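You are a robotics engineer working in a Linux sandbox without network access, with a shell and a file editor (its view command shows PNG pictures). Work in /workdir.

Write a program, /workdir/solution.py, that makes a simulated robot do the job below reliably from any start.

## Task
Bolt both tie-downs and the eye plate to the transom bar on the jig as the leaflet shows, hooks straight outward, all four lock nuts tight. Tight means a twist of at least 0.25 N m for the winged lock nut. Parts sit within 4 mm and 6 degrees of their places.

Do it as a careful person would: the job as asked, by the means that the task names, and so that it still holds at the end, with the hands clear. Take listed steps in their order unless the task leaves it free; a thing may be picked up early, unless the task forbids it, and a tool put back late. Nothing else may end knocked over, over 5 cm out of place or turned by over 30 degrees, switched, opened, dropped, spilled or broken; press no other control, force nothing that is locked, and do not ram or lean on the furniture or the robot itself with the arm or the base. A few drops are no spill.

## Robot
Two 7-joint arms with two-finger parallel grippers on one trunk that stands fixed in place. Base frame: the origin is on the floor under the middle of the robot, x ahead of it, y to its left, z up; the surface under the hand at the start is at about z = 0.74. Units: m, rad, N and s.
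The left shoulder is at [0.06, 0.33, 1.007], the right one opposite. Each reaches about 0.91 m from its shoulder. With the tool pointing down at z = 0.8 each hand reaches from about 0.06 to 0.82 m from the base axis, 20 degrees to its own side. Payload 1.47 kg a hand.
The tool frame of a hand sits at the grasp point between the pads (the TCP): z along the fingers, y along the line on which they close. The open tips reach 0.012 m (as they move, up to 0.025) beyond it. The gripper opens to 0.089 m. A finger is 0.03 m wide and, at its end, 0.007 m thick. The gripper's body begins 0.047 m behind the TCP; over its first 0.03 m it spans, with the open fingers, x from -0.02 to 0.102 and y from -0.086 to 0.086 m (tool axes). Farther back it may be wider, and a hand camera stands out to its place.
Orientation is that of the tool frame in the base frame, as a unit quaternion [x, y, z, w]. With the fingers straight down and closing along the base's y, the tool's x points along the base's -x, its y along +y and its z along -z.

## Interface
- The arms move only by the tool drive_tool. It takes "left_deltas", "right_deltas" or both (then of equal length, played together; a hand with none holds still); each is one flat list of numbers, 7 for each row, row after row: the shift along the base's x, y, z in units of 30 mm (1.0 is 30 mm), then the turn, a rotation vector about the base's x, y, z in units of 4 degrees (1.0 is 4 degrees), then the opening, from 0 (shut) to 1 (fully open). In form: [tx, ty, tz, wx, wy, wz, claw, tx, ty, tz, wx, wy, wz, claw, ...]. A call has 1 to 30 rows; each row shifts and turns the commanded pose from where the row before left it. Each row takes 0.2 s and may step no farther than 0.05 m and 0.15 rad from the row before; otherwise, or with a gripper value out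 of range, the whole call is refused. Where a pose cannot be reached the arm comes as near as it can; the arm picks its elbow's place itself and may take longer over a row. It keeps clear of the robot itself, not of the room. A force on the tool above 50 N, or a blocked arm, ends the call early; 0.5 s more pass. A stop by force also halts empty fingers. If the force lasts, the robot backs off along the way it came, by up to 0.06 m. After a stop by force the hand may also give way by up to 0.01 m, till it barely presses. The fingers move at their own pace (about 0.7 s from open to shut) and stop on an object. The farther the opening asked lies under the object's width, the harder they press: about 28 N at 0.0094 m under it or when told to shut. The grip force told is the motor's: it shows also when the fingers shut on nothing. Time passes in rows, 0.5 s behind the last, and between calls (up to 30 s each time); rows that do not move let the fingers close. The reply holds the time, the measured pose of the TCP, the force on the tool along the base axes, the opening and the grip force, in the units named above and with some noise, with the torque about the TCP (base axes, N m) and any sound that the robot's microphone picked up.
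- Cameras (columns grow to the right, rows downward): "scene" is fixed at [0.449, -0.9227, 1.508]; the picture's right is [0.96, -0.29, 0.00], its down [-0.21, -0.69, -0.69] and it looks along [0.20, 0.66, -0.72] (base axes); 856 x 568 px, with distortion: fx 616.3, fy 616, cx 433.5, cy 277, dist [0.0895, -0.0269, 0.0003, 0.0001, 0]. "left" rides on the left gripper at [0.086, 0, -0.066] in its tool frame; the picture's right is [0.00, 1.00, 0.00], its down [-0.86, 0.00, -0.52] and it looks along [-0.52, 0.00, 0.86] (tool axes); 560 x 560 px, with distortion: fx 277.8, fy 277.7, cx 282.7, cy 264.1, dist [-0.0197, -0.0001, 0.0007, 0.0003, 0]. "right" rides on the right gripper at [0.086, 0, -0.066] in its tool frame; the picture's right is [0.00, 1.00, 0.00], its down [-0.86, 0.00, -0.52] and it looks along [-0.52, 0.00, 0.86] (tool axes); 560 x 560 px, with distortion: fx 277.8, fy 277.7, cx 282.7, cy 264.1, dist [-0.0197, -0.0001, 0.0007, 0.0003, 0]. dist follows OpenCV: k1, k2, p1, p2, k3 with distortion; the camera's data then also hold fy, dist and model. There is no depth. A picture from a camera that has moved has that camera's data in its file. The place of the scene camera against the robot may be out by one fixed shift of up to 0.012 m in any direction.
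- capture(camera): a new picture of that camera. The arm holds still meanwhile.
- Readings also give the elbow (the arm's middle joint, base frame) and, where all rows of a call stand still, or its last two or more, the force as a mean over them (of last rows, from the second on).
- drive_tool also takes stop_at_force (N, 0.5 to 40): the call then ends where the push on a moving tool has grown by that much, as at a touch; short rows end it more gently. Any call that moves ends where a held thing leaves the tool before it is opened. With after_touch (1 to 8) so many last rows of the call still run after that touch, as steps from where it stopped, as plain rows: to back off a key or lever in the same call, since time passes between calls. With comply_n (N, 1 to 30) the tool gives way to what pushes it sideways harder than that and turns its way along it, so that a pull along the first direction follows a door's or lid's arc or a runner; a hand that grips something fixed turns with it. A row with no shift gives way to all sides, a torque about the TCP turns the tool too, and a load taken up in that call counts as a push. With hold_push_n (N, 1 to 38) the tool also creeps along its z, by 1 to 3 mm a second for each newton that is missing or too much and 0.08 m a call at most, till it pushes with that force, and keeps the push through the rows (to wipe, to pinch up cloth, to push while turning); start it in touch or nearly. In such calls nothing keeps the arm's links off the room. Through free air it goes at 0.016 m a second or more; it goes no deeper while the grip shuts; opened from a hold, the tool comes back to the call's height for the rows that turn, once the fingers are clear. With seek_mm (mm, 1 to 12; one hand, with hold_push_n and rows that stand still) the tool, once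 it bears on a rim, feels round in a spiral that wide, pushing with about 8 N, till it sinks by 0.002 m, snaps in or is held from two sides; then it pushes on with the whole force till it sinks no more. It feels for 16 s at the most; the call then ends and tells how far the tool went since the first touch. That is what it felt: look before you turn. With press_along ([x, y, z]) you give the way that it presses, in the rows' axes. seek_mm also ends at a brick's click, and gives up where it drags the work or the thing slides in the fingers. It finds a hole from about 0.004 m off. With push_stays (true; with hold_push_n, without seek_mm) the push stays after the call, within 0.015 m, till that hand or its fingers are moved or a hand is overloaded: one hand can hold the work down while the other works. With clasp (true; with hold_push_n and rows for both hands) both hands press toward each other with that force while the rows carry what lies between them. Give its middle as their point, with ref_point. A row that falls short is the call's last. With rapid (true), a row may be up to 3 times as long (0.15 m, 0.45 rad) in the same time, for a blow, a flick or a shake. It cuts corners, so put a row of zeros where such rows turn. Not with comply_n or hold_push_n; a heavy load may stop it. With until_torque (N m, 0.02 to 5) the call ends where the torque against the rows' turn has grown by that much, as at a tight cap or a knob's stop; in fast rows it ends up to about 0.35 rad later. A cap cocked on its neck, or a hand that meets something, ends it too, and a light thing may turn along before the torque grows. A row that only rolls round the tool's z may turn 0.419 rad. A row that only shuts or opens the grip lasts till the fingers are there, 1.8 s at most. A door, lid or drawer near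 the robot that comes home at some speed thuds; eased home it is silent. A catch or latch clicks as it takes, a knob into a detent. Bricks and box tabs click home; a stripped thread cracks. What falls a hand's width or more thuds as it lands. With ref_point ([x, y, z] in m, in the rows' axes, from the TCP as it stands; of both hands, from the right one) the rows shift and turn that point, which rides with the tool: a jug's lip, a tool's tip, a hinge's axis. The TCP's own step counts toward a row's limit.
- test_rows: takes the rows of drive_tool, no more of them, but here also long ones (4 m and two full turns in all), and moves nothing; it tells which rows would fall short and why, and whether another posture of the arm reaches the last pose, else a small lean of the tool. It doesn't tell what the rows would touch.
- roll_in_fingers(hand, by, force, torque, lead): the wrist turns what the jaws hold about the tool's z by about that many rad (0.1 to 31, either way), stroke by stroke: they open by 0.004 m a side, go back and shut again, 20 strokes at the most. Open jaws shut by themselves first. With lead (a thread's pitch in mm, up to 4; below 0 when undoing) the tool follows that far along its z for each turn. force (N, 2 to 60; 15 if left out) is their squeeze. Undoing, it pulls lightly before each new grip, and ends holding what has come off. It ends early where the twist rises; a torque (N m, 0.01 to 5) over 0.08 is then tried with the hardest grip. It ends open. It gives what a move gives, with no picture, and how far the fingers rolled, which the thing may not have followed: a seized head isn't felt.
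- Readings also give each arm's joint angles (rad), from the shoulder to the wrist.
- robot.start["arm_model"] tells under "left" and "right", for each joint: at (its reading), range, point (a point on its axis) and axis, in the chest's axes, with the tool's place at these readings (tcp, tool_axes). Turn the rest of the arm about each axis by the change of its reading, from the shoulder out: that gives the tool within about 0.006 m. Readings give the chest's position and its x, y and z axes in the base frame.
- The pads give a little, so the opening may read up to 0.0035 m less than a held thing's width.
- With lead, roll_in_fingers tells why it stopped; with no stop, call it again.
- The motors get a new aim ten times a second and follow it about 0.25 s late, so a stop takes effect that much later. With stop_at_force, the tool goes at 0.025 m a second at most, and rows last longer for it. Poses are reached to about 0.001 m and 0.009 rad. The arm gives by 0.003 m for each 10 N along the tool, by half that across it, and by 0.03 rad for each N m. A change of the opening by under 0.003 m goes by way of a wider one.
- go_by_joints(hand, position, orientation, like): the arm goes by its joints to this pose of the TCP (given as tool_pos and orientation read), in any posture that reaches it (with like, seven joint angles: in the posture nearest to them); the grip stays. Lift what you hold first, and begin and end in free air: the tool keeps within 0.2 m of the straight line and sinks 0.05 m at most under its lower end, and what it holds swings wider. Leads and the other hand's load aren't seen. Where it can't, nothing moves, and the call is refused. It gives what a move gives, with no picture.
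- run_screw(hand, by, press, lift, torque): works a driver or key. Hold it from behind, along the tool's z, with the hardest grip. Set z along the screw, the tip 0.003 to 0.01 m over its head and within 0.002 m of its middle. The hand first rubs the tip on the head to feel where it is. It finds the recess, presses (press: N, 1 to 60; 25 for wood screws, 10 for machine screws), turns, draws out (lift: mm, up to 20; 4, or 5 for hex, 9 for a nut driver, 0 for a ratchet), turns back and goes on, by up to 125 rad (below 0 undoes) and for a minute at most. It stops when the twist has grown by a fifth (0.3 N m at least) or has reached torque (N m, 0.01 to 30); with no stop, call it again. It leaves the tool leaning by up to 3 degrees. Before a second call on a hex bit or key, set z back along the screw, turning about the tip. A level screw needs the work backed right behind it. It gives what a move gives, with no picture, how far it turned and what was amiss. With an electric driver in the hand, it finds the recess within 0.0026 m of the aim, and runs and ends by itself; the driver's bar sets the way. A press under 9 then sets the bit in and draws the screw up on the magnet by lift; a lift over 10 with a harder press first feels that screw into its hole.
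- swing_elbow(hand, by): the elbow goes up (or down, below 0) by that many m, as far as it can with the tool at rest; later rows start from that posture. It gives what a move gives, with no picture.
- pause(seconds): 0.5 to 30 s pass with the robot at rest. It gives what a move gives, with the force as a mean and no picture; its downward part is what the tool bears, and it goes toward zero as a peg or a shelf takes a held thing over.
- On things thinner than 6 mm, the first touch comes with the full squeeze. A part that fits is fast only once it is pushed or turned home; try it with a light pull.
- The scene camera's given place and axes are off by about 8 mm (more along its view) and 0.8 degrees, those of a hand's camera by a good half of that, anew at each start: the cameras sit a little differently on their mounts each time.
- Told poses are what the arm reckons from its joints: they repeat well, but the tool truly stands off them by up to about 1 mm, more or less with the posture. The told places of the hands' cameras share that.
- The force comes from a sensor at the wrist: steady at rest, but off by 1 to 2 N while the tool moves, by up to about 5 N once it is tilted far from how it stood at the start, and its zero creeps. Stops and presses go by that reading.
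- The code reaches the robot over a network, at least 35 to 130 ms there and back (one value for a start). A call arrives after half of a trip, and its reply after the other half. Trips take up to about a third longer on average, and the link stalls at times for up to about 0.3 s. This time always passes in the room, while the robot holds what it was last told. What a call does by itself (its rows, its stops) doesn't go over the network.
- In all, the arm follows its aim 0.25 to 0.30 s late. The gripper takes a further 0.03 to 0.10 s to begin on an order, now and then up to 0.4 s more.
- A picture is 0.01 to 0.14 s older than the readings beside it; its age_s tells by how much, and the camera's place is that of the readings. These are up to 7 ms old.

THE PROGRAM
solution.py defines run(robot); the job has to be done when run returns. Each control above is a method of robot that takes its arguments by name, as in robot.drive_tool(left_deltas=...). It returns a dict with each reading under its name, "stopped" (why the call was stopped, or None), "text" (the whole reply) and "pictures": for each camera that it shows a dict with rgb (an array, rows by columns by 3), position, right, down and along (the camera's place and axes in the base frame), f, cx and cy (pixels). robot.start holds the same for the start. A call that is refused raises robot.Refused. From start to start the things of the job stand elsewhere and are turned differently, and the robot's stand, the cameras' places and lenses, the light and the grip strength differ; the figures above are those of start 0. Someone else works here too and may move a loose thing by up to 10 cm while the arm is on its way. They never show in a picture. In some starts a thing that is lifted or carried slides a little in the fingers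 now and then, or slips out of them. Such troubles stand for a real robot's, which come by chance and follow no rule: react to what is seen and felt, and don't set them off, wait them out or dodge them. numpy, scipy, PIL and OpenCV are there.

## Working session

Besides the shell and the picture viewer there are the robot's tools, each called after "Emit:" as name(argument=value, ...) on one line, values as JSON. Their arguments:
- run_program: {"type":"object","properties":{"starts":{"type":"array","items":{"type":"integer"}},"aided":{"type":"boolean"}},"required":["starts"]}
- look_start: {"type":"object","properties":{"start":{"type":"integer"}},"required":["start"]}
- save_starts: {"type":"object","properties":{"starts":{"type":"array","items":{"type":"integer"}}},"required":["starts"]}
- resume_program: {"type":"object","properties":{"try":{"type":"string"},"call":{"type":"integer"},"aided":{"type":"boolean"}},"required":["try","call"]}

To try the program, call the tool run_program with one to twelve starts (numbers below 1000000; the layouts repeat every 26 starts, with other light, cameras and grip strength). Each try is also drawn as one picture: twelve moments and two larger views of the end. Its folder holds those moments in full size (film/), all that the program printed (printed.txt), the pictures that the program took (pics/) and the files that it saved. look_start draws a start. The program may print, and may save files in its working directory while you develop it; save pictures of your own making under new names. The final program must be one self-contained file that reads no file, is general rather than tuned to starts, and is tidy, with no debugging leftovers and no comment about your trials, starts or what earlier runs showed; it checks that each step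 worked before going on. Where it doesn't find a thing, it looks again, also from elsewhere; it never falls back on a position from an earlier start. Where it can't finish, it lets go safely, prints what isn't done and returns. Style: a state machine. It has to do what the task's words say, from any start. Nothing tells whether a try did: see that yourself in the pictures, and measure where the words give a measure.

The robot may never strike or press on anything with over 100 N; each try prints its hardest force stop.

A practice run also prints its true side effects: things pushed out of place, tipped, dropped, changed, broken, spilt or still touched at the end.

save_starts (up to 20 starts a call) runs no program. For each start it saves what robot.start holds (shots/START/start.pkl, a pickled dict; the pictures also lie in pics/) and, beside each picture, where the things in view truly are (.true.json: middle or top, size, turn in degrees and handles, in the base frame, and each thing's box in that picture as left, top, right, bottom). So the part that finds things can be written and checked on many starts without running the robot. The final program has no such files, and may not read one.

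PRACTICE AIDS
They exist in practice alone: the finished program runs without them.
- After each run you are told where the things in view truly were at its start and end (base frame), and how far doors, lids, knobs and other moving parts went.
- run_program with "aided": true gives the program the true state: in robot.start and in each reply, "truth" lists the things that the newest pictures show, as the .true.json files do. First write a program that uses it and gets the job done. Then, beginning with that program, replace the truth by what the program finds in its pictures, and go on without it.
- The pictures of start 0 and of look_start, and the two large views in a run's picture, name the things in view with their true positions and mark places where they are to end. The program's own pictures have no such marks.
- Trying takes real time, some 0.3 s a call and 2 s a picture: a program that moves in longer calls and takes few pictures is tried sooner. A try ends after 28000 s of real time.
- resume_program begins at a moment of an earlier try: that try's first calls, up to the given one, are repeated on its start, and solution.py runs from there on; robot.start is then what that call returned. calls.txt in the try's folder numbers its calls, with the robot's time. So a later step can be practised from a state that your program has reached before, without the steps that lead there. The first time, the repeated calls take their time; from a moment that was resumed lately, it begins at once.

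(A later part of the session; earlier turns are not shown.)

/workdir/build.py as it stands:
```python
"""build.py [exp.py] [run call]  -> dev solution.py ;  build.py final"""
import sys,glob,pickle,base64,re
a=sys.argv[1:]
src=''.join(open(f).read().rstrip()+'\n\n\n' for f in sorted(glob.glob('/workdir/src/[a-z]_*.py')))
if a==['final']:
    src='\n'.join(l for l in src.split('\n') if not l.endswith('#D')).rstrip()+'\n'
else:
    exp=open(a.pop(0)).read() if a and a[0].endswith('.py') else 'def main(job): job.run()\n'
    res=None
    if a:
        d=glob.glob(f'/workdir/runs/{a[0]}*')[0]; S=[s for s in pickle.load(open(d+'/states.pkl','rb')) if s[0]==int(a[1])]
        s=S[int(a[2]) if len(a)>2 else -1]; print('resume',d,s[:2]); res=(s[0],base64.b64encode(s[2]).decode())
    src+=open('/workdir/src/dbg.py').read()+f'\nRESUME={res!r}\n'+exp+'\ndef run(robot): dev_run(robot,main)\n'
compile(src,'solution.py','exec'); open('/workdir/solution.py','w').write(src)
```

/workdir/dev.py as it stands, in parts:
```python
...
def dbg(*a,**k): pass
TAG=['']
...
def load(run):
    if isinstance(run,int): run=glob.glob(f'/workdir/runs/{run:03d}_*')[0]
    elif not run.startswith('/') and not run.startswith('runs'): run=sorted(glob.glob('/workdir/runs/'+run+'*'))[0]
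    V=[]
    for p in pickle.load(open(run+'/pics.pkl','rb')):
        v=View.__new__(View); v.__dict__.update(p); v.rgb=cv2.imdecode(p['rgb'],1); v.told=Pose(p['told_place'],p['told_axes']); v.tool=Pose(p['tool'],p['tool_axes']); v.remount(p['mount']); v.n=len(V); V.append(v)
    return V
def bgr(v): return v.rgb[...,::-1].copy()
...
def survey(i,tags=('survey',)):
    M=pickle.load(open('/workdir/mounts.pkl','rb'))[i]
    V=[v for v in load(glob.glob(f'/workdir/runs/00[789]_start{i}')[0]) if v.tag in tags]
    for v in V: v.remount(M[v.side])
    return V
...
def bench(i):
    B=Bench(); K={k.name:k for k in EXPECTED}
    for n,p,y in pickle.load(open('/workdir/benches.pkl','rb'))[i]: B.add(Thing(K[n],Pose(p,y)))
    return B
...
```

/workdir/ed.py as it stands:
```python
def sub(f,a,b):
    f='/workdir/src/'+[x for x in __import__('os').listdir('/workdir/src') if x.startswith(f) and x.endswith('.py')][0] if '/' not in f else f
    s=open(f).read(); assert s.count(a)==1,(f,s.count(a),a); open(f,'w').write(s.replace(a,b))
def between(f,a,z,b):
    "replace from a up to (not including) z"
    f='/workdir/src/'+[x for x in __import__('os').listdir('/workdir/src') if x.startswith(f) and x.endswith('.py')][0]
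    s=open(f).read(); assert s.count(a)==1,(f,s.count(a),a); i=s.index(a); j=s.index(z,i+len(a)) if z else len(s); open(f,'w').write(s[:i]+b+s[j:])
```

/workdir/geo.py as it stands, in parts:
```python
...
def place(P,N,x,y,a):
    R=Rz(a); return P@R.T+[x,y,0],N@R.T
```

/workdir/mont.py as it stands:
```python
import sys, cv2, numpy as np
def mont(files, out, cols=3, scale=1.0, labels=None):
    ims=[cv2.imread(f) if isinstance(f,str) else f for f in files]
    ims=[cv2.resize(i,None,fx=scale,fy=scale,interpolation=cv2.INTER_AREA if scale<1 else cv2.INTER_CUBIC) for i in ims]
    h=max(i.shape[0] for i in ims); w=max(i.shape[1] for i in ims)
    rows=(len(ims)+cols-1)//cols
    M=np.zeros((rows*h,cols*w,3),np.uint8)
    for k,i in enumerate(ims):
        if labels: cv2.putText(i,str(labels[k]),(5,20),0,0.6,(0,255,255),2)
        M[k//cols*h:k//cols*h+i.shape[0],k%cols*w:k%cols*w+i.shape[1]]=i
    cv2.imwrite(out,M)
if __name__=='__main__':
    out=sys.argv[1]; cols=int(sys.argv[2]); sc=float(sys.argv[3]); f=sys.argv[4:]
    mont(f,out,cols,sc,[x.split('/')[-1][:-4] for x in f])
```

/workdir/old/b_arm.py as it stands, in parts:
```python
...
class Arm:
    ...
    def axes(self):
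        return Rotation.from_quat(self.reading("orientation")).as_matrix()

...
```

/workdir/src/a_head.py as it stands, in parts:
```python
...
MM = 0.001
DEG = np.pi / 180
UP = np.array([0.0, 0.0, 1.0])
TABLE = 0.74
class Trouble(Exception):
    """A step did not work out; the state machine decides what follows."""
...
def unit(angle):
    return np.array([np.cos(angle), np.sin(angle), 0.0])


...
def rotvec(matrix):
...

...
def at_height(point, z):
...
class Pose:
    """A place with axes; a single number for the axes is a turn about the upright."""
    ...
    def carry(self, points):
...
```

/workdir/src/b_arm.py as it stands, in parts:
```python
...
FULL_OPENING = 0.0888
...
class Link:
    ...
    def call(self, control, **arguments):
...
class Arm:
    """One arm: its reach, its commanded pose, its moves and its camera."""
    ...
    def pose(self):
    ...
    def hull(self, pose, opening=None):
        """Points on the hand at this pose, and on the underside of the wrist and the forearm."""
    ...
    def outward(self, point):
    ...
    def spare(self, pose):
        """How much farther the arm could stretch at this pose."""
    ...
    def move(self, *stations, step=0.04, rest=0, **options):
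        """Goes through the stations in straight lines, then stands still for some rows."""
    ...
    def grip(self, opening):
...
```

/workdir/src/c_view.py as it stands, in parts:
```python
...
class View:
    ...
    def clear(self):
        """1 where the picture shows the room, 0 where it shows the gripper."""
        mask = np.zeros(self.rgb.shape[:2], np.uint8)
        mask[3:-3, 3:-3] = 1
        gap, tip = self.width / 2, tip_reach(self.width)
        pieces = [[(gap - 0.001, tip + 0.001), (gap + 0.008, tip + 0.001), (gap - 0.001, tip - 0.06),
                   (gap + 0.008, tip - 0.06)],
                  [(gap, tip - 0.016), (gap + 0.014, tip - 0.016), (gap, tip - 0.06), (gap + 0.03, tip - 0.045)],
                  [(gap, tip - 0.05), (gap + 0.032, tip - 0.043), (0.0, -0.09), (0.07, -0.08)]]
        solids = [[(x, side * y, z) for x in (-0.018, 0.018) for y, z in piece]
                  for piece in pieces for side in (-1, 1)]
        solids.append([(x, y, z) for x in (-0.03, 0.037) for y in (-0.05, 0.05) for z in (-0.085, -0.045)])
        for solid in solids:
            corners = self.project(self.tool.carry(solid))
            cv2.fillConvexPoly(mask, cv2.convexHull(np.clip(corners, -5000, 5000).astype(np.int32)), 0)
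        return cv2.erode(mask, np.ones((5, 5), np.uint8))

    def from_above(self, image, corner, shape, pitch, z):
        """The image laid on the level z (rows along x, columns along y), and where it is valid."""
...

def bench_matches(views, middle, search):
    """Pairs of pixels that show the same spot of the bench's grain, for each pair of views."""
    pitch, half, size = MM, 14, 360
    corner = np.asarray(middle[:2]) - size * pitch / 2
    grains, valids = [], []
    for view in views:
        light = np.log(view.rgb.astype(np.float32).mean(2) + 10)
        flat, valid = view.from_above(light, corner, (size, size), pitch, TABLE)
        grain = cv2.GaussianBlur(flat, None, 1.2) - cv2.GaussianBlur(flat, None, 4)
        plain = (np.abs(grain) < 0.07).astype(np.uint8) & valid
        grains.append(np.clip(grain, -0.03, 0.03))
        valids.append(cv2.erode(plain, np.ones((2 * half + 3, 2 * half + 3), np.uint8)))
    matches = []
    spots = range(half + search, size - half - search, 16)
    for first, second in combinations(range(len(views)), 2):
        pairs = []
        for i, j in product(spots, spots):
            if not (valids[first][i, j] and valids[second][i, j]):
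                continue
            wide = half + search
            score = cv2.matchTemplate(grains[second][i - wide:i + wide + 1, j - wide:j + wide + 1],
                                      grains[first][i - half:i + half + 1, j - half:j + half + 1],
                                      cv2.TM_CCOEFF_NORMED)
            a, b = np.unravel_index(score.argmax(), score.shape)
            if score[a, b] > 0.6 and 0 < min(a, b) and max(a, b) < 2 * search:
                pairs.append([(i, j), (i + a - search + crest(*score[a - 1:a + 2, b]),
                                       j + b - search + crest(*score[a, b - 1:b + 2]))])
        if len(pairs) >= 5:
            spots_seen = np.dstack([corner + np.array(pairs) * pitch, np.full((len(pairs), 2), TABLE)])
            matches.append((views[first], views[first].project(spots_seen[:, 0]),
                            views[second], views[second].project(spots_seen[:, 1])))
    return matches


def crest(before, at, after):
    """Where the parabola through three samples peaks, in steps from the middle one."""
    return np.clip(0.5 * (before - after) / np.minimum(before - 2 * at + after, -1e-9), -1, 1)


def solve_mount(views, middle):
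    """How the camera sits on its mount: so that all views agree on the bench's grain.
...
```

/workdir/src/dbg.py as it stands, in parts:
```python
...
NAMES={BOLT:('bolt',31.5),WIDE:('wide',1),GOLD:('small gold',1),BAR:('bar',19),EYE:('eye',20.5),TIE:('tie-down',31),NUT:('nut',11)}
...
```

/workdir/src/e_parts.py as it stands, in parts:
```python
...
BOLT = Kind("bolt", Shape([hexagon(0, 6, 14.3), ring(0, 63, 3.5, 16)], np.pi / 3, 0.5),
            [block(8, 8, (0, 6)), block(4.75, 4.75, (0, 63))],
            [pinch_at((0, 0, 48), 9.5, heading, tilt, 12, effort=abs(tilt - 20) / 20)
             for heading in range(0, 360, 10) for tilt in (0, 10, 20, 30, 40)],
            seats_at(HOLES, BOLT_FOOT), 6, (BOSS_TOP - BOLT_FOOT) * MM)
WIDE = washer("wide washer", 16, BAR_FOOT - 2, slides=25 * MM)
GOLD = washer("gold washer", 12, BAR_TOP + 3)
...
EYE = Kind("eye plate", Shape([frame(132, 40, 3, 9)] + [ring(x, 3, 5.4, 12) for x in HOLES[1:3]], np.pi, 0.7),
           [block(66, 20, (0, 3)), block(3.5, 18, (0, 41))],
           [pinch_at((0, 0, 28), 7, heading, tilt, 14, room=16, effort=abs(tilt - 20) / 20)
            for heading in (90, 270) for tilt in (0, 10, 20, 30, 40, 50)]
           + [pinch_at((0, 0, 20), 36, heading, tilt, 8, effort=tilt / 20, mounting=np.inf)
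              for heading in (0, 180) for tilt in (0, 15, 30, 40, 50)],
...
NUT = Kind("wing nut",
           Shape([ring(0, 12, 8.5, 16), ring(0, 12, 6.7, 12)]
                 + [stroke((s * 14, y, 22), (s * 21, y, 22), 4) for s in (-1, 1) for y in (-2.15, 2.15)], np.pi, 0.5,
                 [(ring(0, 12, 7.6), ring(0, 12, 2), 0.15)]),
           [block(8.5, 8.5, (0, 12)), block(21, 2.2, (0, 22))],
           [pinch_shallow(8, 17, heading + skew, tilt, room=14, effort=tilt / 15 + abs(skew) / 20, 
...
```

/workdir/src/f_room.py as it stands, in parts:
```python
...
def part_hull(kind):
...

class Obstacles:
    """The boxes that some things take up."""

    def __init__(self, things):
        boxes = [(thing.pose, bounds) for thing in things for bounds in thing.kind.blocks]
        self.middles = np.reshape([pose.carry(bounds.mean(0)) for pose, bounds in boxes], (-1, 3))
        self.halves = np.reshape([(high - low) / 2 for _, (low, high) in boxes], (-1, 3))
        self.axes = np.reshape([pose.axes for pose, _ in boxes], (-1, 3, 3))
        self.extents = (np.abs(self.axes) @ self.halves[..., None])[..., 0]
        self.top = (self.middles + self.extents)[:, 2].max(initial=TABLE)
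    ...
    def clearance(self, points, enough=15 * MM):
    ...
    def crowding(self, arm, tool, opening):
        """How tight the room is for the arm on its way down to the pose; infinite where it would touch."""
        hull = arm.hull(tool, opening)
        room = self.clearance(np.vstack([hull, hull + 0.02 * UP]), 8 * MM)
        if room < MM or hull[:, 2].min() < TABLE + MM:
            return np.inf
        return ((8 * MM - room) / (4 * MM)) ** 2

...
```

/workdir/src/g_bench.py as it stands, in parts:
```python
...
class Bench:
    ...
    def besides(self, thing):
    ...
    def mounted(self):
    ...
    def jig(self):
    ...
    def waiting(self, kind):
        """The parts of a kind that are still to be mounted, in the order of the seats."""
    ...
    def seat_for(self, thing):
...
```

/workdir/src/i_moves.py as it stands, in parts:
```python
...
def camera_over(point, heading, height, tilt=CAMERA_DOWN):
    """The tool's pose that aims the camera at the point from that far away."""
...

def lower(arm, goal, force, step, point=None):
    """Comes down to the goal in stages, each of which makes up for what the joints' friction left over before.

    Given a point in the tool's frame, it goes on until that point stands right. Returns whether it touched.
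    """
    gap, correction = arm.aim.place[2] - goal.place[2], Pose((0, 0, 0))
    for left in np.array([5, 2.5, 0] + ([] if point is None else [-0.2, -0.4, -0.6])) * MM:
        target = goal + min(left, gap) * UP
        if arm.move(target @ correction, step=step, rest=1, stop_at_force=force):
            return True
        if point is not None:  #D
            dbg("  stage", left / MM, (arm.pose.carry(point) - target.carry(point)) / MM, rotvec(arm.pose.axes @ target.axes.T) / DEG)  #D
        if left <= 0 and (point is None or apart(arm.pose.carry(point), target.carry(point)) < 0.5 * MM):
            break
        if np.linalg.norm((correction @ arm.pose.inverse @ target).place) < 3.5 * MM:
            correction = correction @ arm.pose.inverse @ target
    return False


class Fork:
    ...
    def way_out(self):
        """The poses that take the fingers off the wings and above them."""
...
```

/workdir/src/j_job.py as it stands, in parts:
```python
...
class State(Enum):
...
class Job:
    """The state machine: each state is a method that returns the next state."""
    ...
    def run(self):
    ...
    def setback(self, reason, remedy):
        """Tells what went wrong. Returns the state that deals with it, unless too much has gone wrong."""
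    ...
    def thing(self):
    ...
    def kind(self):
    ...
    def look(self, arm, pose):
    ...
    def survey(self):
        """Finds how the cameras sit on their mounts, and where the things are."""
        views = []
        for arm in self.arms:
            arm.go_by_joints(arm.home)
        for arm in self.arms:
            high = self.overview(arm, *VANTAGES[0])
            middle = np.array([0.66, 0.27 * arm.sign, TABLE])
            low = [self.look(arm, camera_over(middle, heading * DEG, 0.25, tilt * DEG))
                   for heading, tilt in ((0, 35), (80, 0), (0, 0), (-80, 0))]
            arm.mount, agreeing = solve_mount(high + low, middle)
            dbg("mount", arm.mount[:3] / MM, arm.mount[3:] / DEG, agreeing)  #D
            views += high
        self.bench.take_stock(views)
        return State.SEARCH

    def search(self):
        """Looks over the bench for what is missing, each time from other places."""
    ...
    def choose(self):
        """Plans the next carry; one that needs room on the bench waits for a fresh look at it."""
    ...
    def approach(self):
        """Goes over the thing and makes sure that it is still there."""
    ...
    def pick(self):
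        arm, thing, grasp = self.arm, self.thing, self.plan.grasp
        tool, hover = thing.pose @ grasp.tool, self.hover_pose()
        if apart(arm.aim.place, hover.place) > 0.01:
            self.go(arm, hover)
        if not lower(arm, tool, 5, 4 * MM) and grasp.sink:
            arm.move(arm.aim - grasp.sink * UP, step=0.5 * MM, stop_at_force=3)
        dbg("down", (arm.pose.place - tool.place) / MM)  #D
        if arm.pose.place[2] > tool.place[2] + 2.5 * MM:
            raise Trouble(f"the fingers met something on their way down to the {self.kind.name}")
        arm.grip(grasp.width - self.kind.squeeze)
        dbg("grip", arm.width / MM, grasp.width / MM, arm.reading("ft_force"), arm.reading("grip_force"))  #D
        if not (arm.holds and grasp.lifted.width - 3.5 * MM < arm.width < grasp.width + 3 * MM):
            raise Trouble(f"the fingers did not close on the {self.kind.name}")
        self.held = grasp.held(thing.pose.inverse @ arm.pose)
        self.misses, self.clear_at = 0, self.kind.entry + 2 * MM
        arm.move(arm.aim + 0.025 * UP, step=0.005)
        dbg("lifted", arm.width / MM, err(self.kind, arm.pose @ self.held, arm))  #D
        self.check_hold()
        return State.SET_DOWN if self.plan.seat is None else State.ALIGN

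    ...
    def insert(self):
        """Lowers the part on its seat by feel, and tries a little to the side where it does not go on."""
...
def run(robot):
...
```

```bash
cd /workdir
export OMP_NUM_THREADS=1; grep -h "] mount" runs/022_start65/log.txt; cat runs/02[2345]*/log.txt runs/016*/log.txt | grep "] mount" | awk '{print $NF}' | sort -n | head -20 | tr '\n' ' '
cat > /tmp/t8.py <<'EOF'
import sys; sys.path.insert(0,'/workdir')
from dev import *
V=[v for v in load('025_start65')[:13] if v.side=='right']
ims=[]
for v in V[1:2]+V[3:]:
    light=np.log(v.rgb.astype(np.float32).mean(2)+10); c=np.array([.66,-.27])-.18
    flat,valid=v.from_above(light,c,(360,360),MM,TABLE); g=cv2.GaussianBlur(flat,None,1.2)-cv2.GaussianBlur(flat,None,4)
    ims.append(np.vstack([cv2.resize(bgr(v),(300,300)),cv2.resize(cv2.cvtColor(np.uint8(np.clip(g*4000+128,0,255)*valid),cv2.COLOR_GRAY2BGR),(300,300))]))
cv2.imwrite('/workdir/view/a.png',np.hstack(ims))
EOF
python3 /tmp/t8.py
```

```text
[14 26s] mount [-0.71 -0.57 -1.64] [0.2  0.15 0.07] 603
[29 53s] mount [-3.23  1.82 -1.85] [ 0.03  0.59 -0.03] 78
51 71 78 105 144 185 239 249 253 312 328 340 401 432 443 454 455 460 463 466 
```

View /workdir/view/a.png

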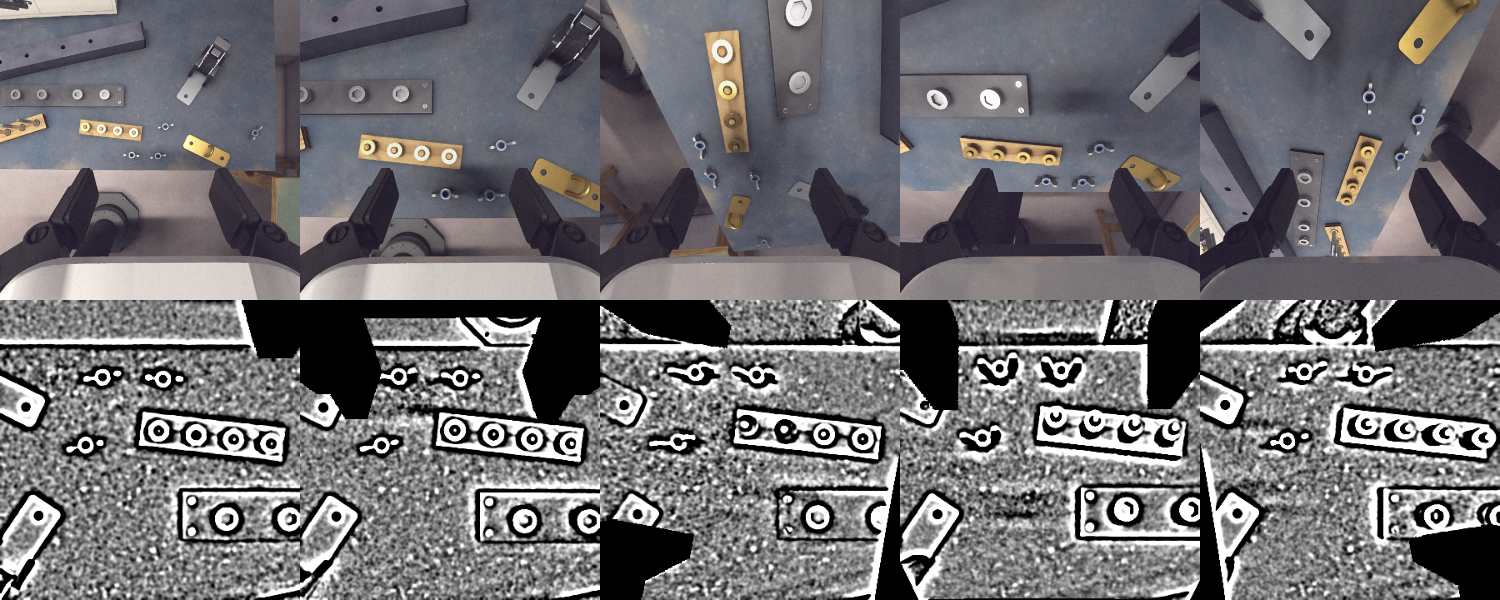

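```bash
cd /workdir && export OMP_NUM_THREADS=1; cat > /tmp/t9.py <<'EOF'
import sys; sys.path.insert(0,'/workdir')
from dev import *
import dev, inspect, multiprocessing as mp
src=open('/workdir/src/c_view.py').read(); src=src[src.index('def bench_matches'):src.index('def crest')]
VAR={'base':[],
 'A':[('np.abs(grain) < 0.07','cv2.GaussianBlur(np.abs(grain), None, 2) < 0.05'),('MM, 14, 360','MM, 14, 460'),('> 0.6','> 0.5')],
 'B':[('np.abs(grain) < 0.07','cv2.GaussianBlur(np.abs(grain), None, 2) < 0.05'),('MM, 14, 360','MM, 14, 460'),('> 0.6','> 0.6'),('None, 1.2','None, 1.6'),('None, 4)','None, 6)'),('-0.03, 0.03','-0.05, 0.05')],
 'C':[('np.abs(grain) < 0.07','cv2.GaussianBlur(np.abs(grain), None, 2) < 0.05'),('MM, 14, 360','MM, 18, 500'),('> 0.6','> 0.5'),('None, 1.2','None, 1.4'),('None, 4)','None, 5)'),('-0.03, 0.03','-0.05, 0.05')]}
def one(a):
    n,side=a; out={}
    sets=[[v for v in load(f'{r}_start{n}')[:13] if v.side==side] for r in ('022','024','025')]
    for name,subs in VAR.items():
        s=src
        for x,y in subs: assert x in s,x; s=s.replace(x,y)
        exec(s,dev.__dict__); R=[solve_mount(V,np.array([.66,.27 if side=='left' else -.27,TABLE])) for V in sets]
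        M=np.array([r[0] for r in R])/np.r_[[MM]*3,[DEG]*3]; out[name]=(M.mean(0),np.ptp(M,axis=0),min(r[1] for r in R))
    return out
A=[(n,s) for n in (53,54,56,57,58,59,65,73) for s in ('left','right')]
with mp.Pool(2) as p: R=p.map(one,A,1)
np.set_printoptions(precision=2)
for name in VAR:
    P=np.array([r[name][1] for r in R]); D=np.array([r[name][0]-r['C'][0] for r in R])
    print(name,'spread med',np.median(P,0),'max',P.max(0),'least',sorted(r[name][2] for r in R)[:4],'vs C',np.median(np.abs(D),0))
EOF
timeout 570 python3 /tmp/t9.py
```

```text
base spread med [0.27 0.2  0.22 0.04 0.04 0.04] max [0.46 1.43 1.76 0.25 0.19 0.99] least [51, 239, 432, 443] vs C [0.06 0.07 0.07 0.02 0.01 0.01]
A spread med [0.25 0.15 0.18 0.03 0.04 0.03] max [0.45 0.83 0.86 0.14 0.07 0.11] least [508, 775, 925, 951] vs C [0.03 0.01 0.05 0.   0.   0.  ]
B spread med [0.26 0.18 0.19 0.04 0.04 0.03] max [0.42 1.11 0.91 0.19 0.08 0.11] least [528, 732, 784, 800] vs C [0.02 0.05 0.03 0.01 0.   0.  ]
C spread med [0.25 0.15 0.18 0.03 0.04 0.03] max [0.41 1.04 0.73 0.18 0.08 0.11] least [662, 961, 966, 968] vs C [0. 0. 0. 0. 0. 0.]
```

```bash
cd /workdir && export OMP_NUM_THREADS=1; python3 - <<'EOF'
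from ed import *
sub('c_','np.abs(grain) < 0.07','cv2.GaussianBlur(np.abs(grain), None, 2) < 0.05')
sub('c_','MM, 14, 360','MM, 18, 500'); sub('c_','score[a, b] > 0.6','score[a, b] > 0.5'); sub('c_','None, 1.2','None, 1.4'); sub('c_','None, 4)','None, 5)'); sub('c_','-0.03, 0.03','-0.05, 0.05')
sub('j_','''            middle = np.array([0.66, 0.27 * arm.sign, TABLE])
''','''            middle = np.array([0.66, (0.27 + 0.08 * (self.setbacks % 3)) * arm.sign, TABLE])
''')
sub('j_','''            views += high
''','''            if agreeing < 200:
                return self.setback(f"the {arm.side} camera's pictures do not agree", State.SURVEY)
            views += high
''')
sub('f_','''        room = self.clearance(np.vstack([hull, hull + 0.02 * UP]), 8 * MM)
''','''        room = self.clearance(upward(hull), 8 * MM)
''')
sub('f_','''class Obstacles:
''','''def upward(points):
    """The points, and what they pass on their way up from among the things."""
    return np.vstack([points + rise * UP for rise in np.arange(0, 0.11, 0.02)])


class Obstacles:
''')
sub('i_','''def lower(arm''','''def way_out(arm, load, overhangs, obstacles):
    """The shortest level shift that brings a load (points in the base frame) out from under what overhangs it."""
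    hand = arm.hull(arm.aim)
    for distance, angle in [(0.0, 0.0), *product(np.arange(1, 12) * 0.01, np.arange(0, 360, 30) * DEG)]:
        shift = distance * unit(angle)
        if overhangs.clearance(upward(np.vstack([load, hand]) + shift)) > 3 * MM and arm.spare(arm.aim + shift) > 0 and all(
                obstacles.clearance(np.vstack([load, hand]) + share * shift) > MM for share in (0.25, 0.5, 0.75, 1)):
            return shift
    return np.zeros(3)


def lower(arm''')
sub('j_','''        arm.move(arm.aim + 0.025 * UP, step=0.005)
        dbg("lifted"''','''        if thing.loose:
            load = thing.pose.carry(part_hull(self.kind))
            shift = way_out(arm, load, Obstacles(self.bench.mounted[1:]), Obstacles(self.bench.besides(thing)))
            if shift.any():
                dbg("way out", shift / MM, show=True)  #D
                arm.move(arm.aim + 3 * MM * UP, arm.aim + 3 * MM * UP + shift, step=0.005, stop_at_force=12)
        arm.move(arm.aim + 0.025 * UP, step=0.005)
        dbg("lifted"''')
EOF
cat > x13.py <<'EOF'
# drop dataset: small parts are let go on their way to the seat
import random
DROP=[None]; REC=[]
_follow=Arm.follow
def follow(self,poses,**o):
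    if DROP[0] and len(poses)>6:
        DROP[0]=None; k=random.randrange(1,len(poses)-3)
        rows=[]; aim=self.aim
        if k>24: _follow(self,poses[:k-20]); poses=poses[k-20:]; k=20; aim=self.aim
        op=self.opening; self.opening=self.width+0.012
        for n,p in enumerate(poses[:k+3]):
            rows+=[*(p.place-aim.place)/0.03,*rotvec(p.axes@aim.axes.T)/(4*DEG),(op if n<k else self.opening)/FULL_OPENING]; aim=p
        self.link.call('drive_tool',**{self.side+'_deltas':[float(v) for v in rows]}); self.aim=self.pose
        raise Trouble('dropped')
    return _follow(self,poses,**o)
Arm.follow=follow
def main(job):
    global LEAFLET_ORDER
    key=int(job.arms[0].pose.place[2]*1e4); random.seed(key)
    job.survey(); job.search(); B=job.bench
    late=B.jig.pose.place[1]>-0.09 and B.jig.pose.place[0]<0.71
    ALL=LEAFLET_ORDER
    if late:
        LEAFLET_ORDER=ALL[:5]; fin=Job.finish; Job.finish=lambda s:State.DONE; job.state=State.CHOOSE; job.run(); Job.finish=fin
    for K in ((NUT,GOLD) if late else (BOLT,NUT,WIDE,GOLD,EYE)):
        LEAFLET_ORDER=(K,)
        for n in range(len(B.waiting(K))):
            job.reviewed=True; job.state=job.choose()
            if job.state is not State.APPROACH: break
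            t=job.thing
            try:
                if job.approach() is not State.PICK: raise Trouble('x')
                nxt=job.pick(); DROP[0]=True; getattr(job,nxt.name.lower())()
            except Trouble as e:
                arm=job.arm; DROP[0]=None
                if str(e)=='dropped' or 'slipped' in str(e):
                    at=arm.pose@job.held; job.held=None; t.pose=Pose((0,0,-1)); arm.grip(FULL_OPENING); arm.move(arm.aim+0.04*UP)
                    m=at_height(at.place,TABLE); out=arm.outward(m); TAG[0]=f'drop {len(REC)}'; seen=[]
                    for sw,ti,d in ((0,31,.28),(60,10,.24),(0,10,.24),(-60,10,.24),(0,50,.24)):
                        job.look(arm,camera_over(m,out+sw*DEG,d,ti*DEG)); seen+=[x for x in job.link.truth if NAMES[K][0] in x['name']]
                    REC.append((K.name,at.place,at.axes,seen,[(x.kind.name,x.pose.place,x.pose.axes,x.seat) for x in B.things if x is not t]))
                    pickle.dump(REC,open('drops.pkl','wb')); TAG[0]=''
                else: dbg('skip',K.name,e,show=True); arm.move(arm.aim+0.04*UP)
            job.held=None; t.pose=Pose((0,0,-1)); t.seat=B.seat_for(t); t.rack=None
EOF
timeout 200 python3 -u fake.py 13 1 2>&1 | tail -3; python3 - <<'EOF'
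from dev import *
print([(i,round(bench(i).jig.pose.place[0],3),round(bench(i).jig.pose.place[1],3)) for i in range(26)])
EOF
python3 build.py x13.py
```

```text
approach: the wing nut is not where it was seen
done: all parts are mounted and all four nuts are tight
== layout 13 seed 1 calls 860 setbacks 3 29 s
[(0, np.float64(0.685), np.float64(-0.115)), (1, np.float64(0.685), np.float64(-0.016)), (2, np.float64(0.684), np.float64(-0.064)), (3, np.float64(0.734), np.float64(-0.115)), (4, np.float64(0.685), np.float64(0.036)), (5, np.float64(0.685), np.float64(-0.165)), (6, np.float64(0.685), np.float64(-0.065)), (7, np.float64(0.685), np.float64(-0.065)), (8, np.float64(0.685), np.float64(-0.115)), (9, np.float64(0.684), np.float64(-0.065)), (10, np.float64(0.686), np.float64(-0.114)), (11, np.float64(0.685), np.float64(-0.064)), (12, np.float64(0.684), np.float64(0.034)), (13, np.float64(0.735), np.float64(-0.065)), (14, np.float64(0.685), np.float64(-0.016)), (15, np.float64(0.735), np.float64(-0.114)), (16, np.float64(0.686), np.float64(0.034)), (17, np.float64(0.685), np.float64(-0.115)), (18, np.float64(0.684), np.float64(-0.064)), (19, np.float64(0.684), np.float64(-0.065)), (20, np.float64(0.685), np.float64(0.035)), (21, np.float64(0.735), np.float64(-0.015)), (22, np.float64(0.685), np.float64(-0.065)), (23, np.float64(0.685), np.float64(-0.116)), (24, np.float64(0.735), np.float64(-0.166)), (25, np.float64(0.684), np.float64(-0.065))]Traceback (most recent call last):
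  File "<stdin>", line 3, in <module>
  File "/workdir/ed.py", line 3, in sub
    s=open(f).read(); assert s.count(a)==1,(f,s.count(a),a); open(f,'w').write(s.replace(a,b))
                             ^^^^^^^^^^^^^
AssertionError: ('/workdir/src/c_view.py', 2, '-0.03, 0.03')
```

```bash
cd /workdir; ls; ls src; wc -l src/*
```

```text
benches.pkl
build.py
cal0.pkl
cands.pkl
cands2.pkl
dev.py
ed.py
fake.py
geo.py
kin0.py
lib0.py
mont.py
mounts.pkl
old
p.out
pics
runs
shots
solution.py
src
st.py
start0
t.py
t2.py
view
x1.py
x10.py
x11.py
x12.py
x13.py
x2.py
x3.py
x4.py
x5.py
x6.py
x7.py
x8.py
x9.py
a_head.py
b_arm.py
c_view.py
d_find.py
dbg.py
e_parts.py
f_room.py
g_bench.py
h_plan.py
i_moves.py
j_job.py
   96 src/a_head.py
  181 src/b_arm.py
  158 src/c_view.py
  172 src/d_find.py
   65 src/dbg.py
  175 src/e_parts.py
   95 src/f_room.py
  151 src/g_bench.py
  147 src/h_plan.py
  125 src/i_moves.py
  483 src/j_job.py
 1848 total
```

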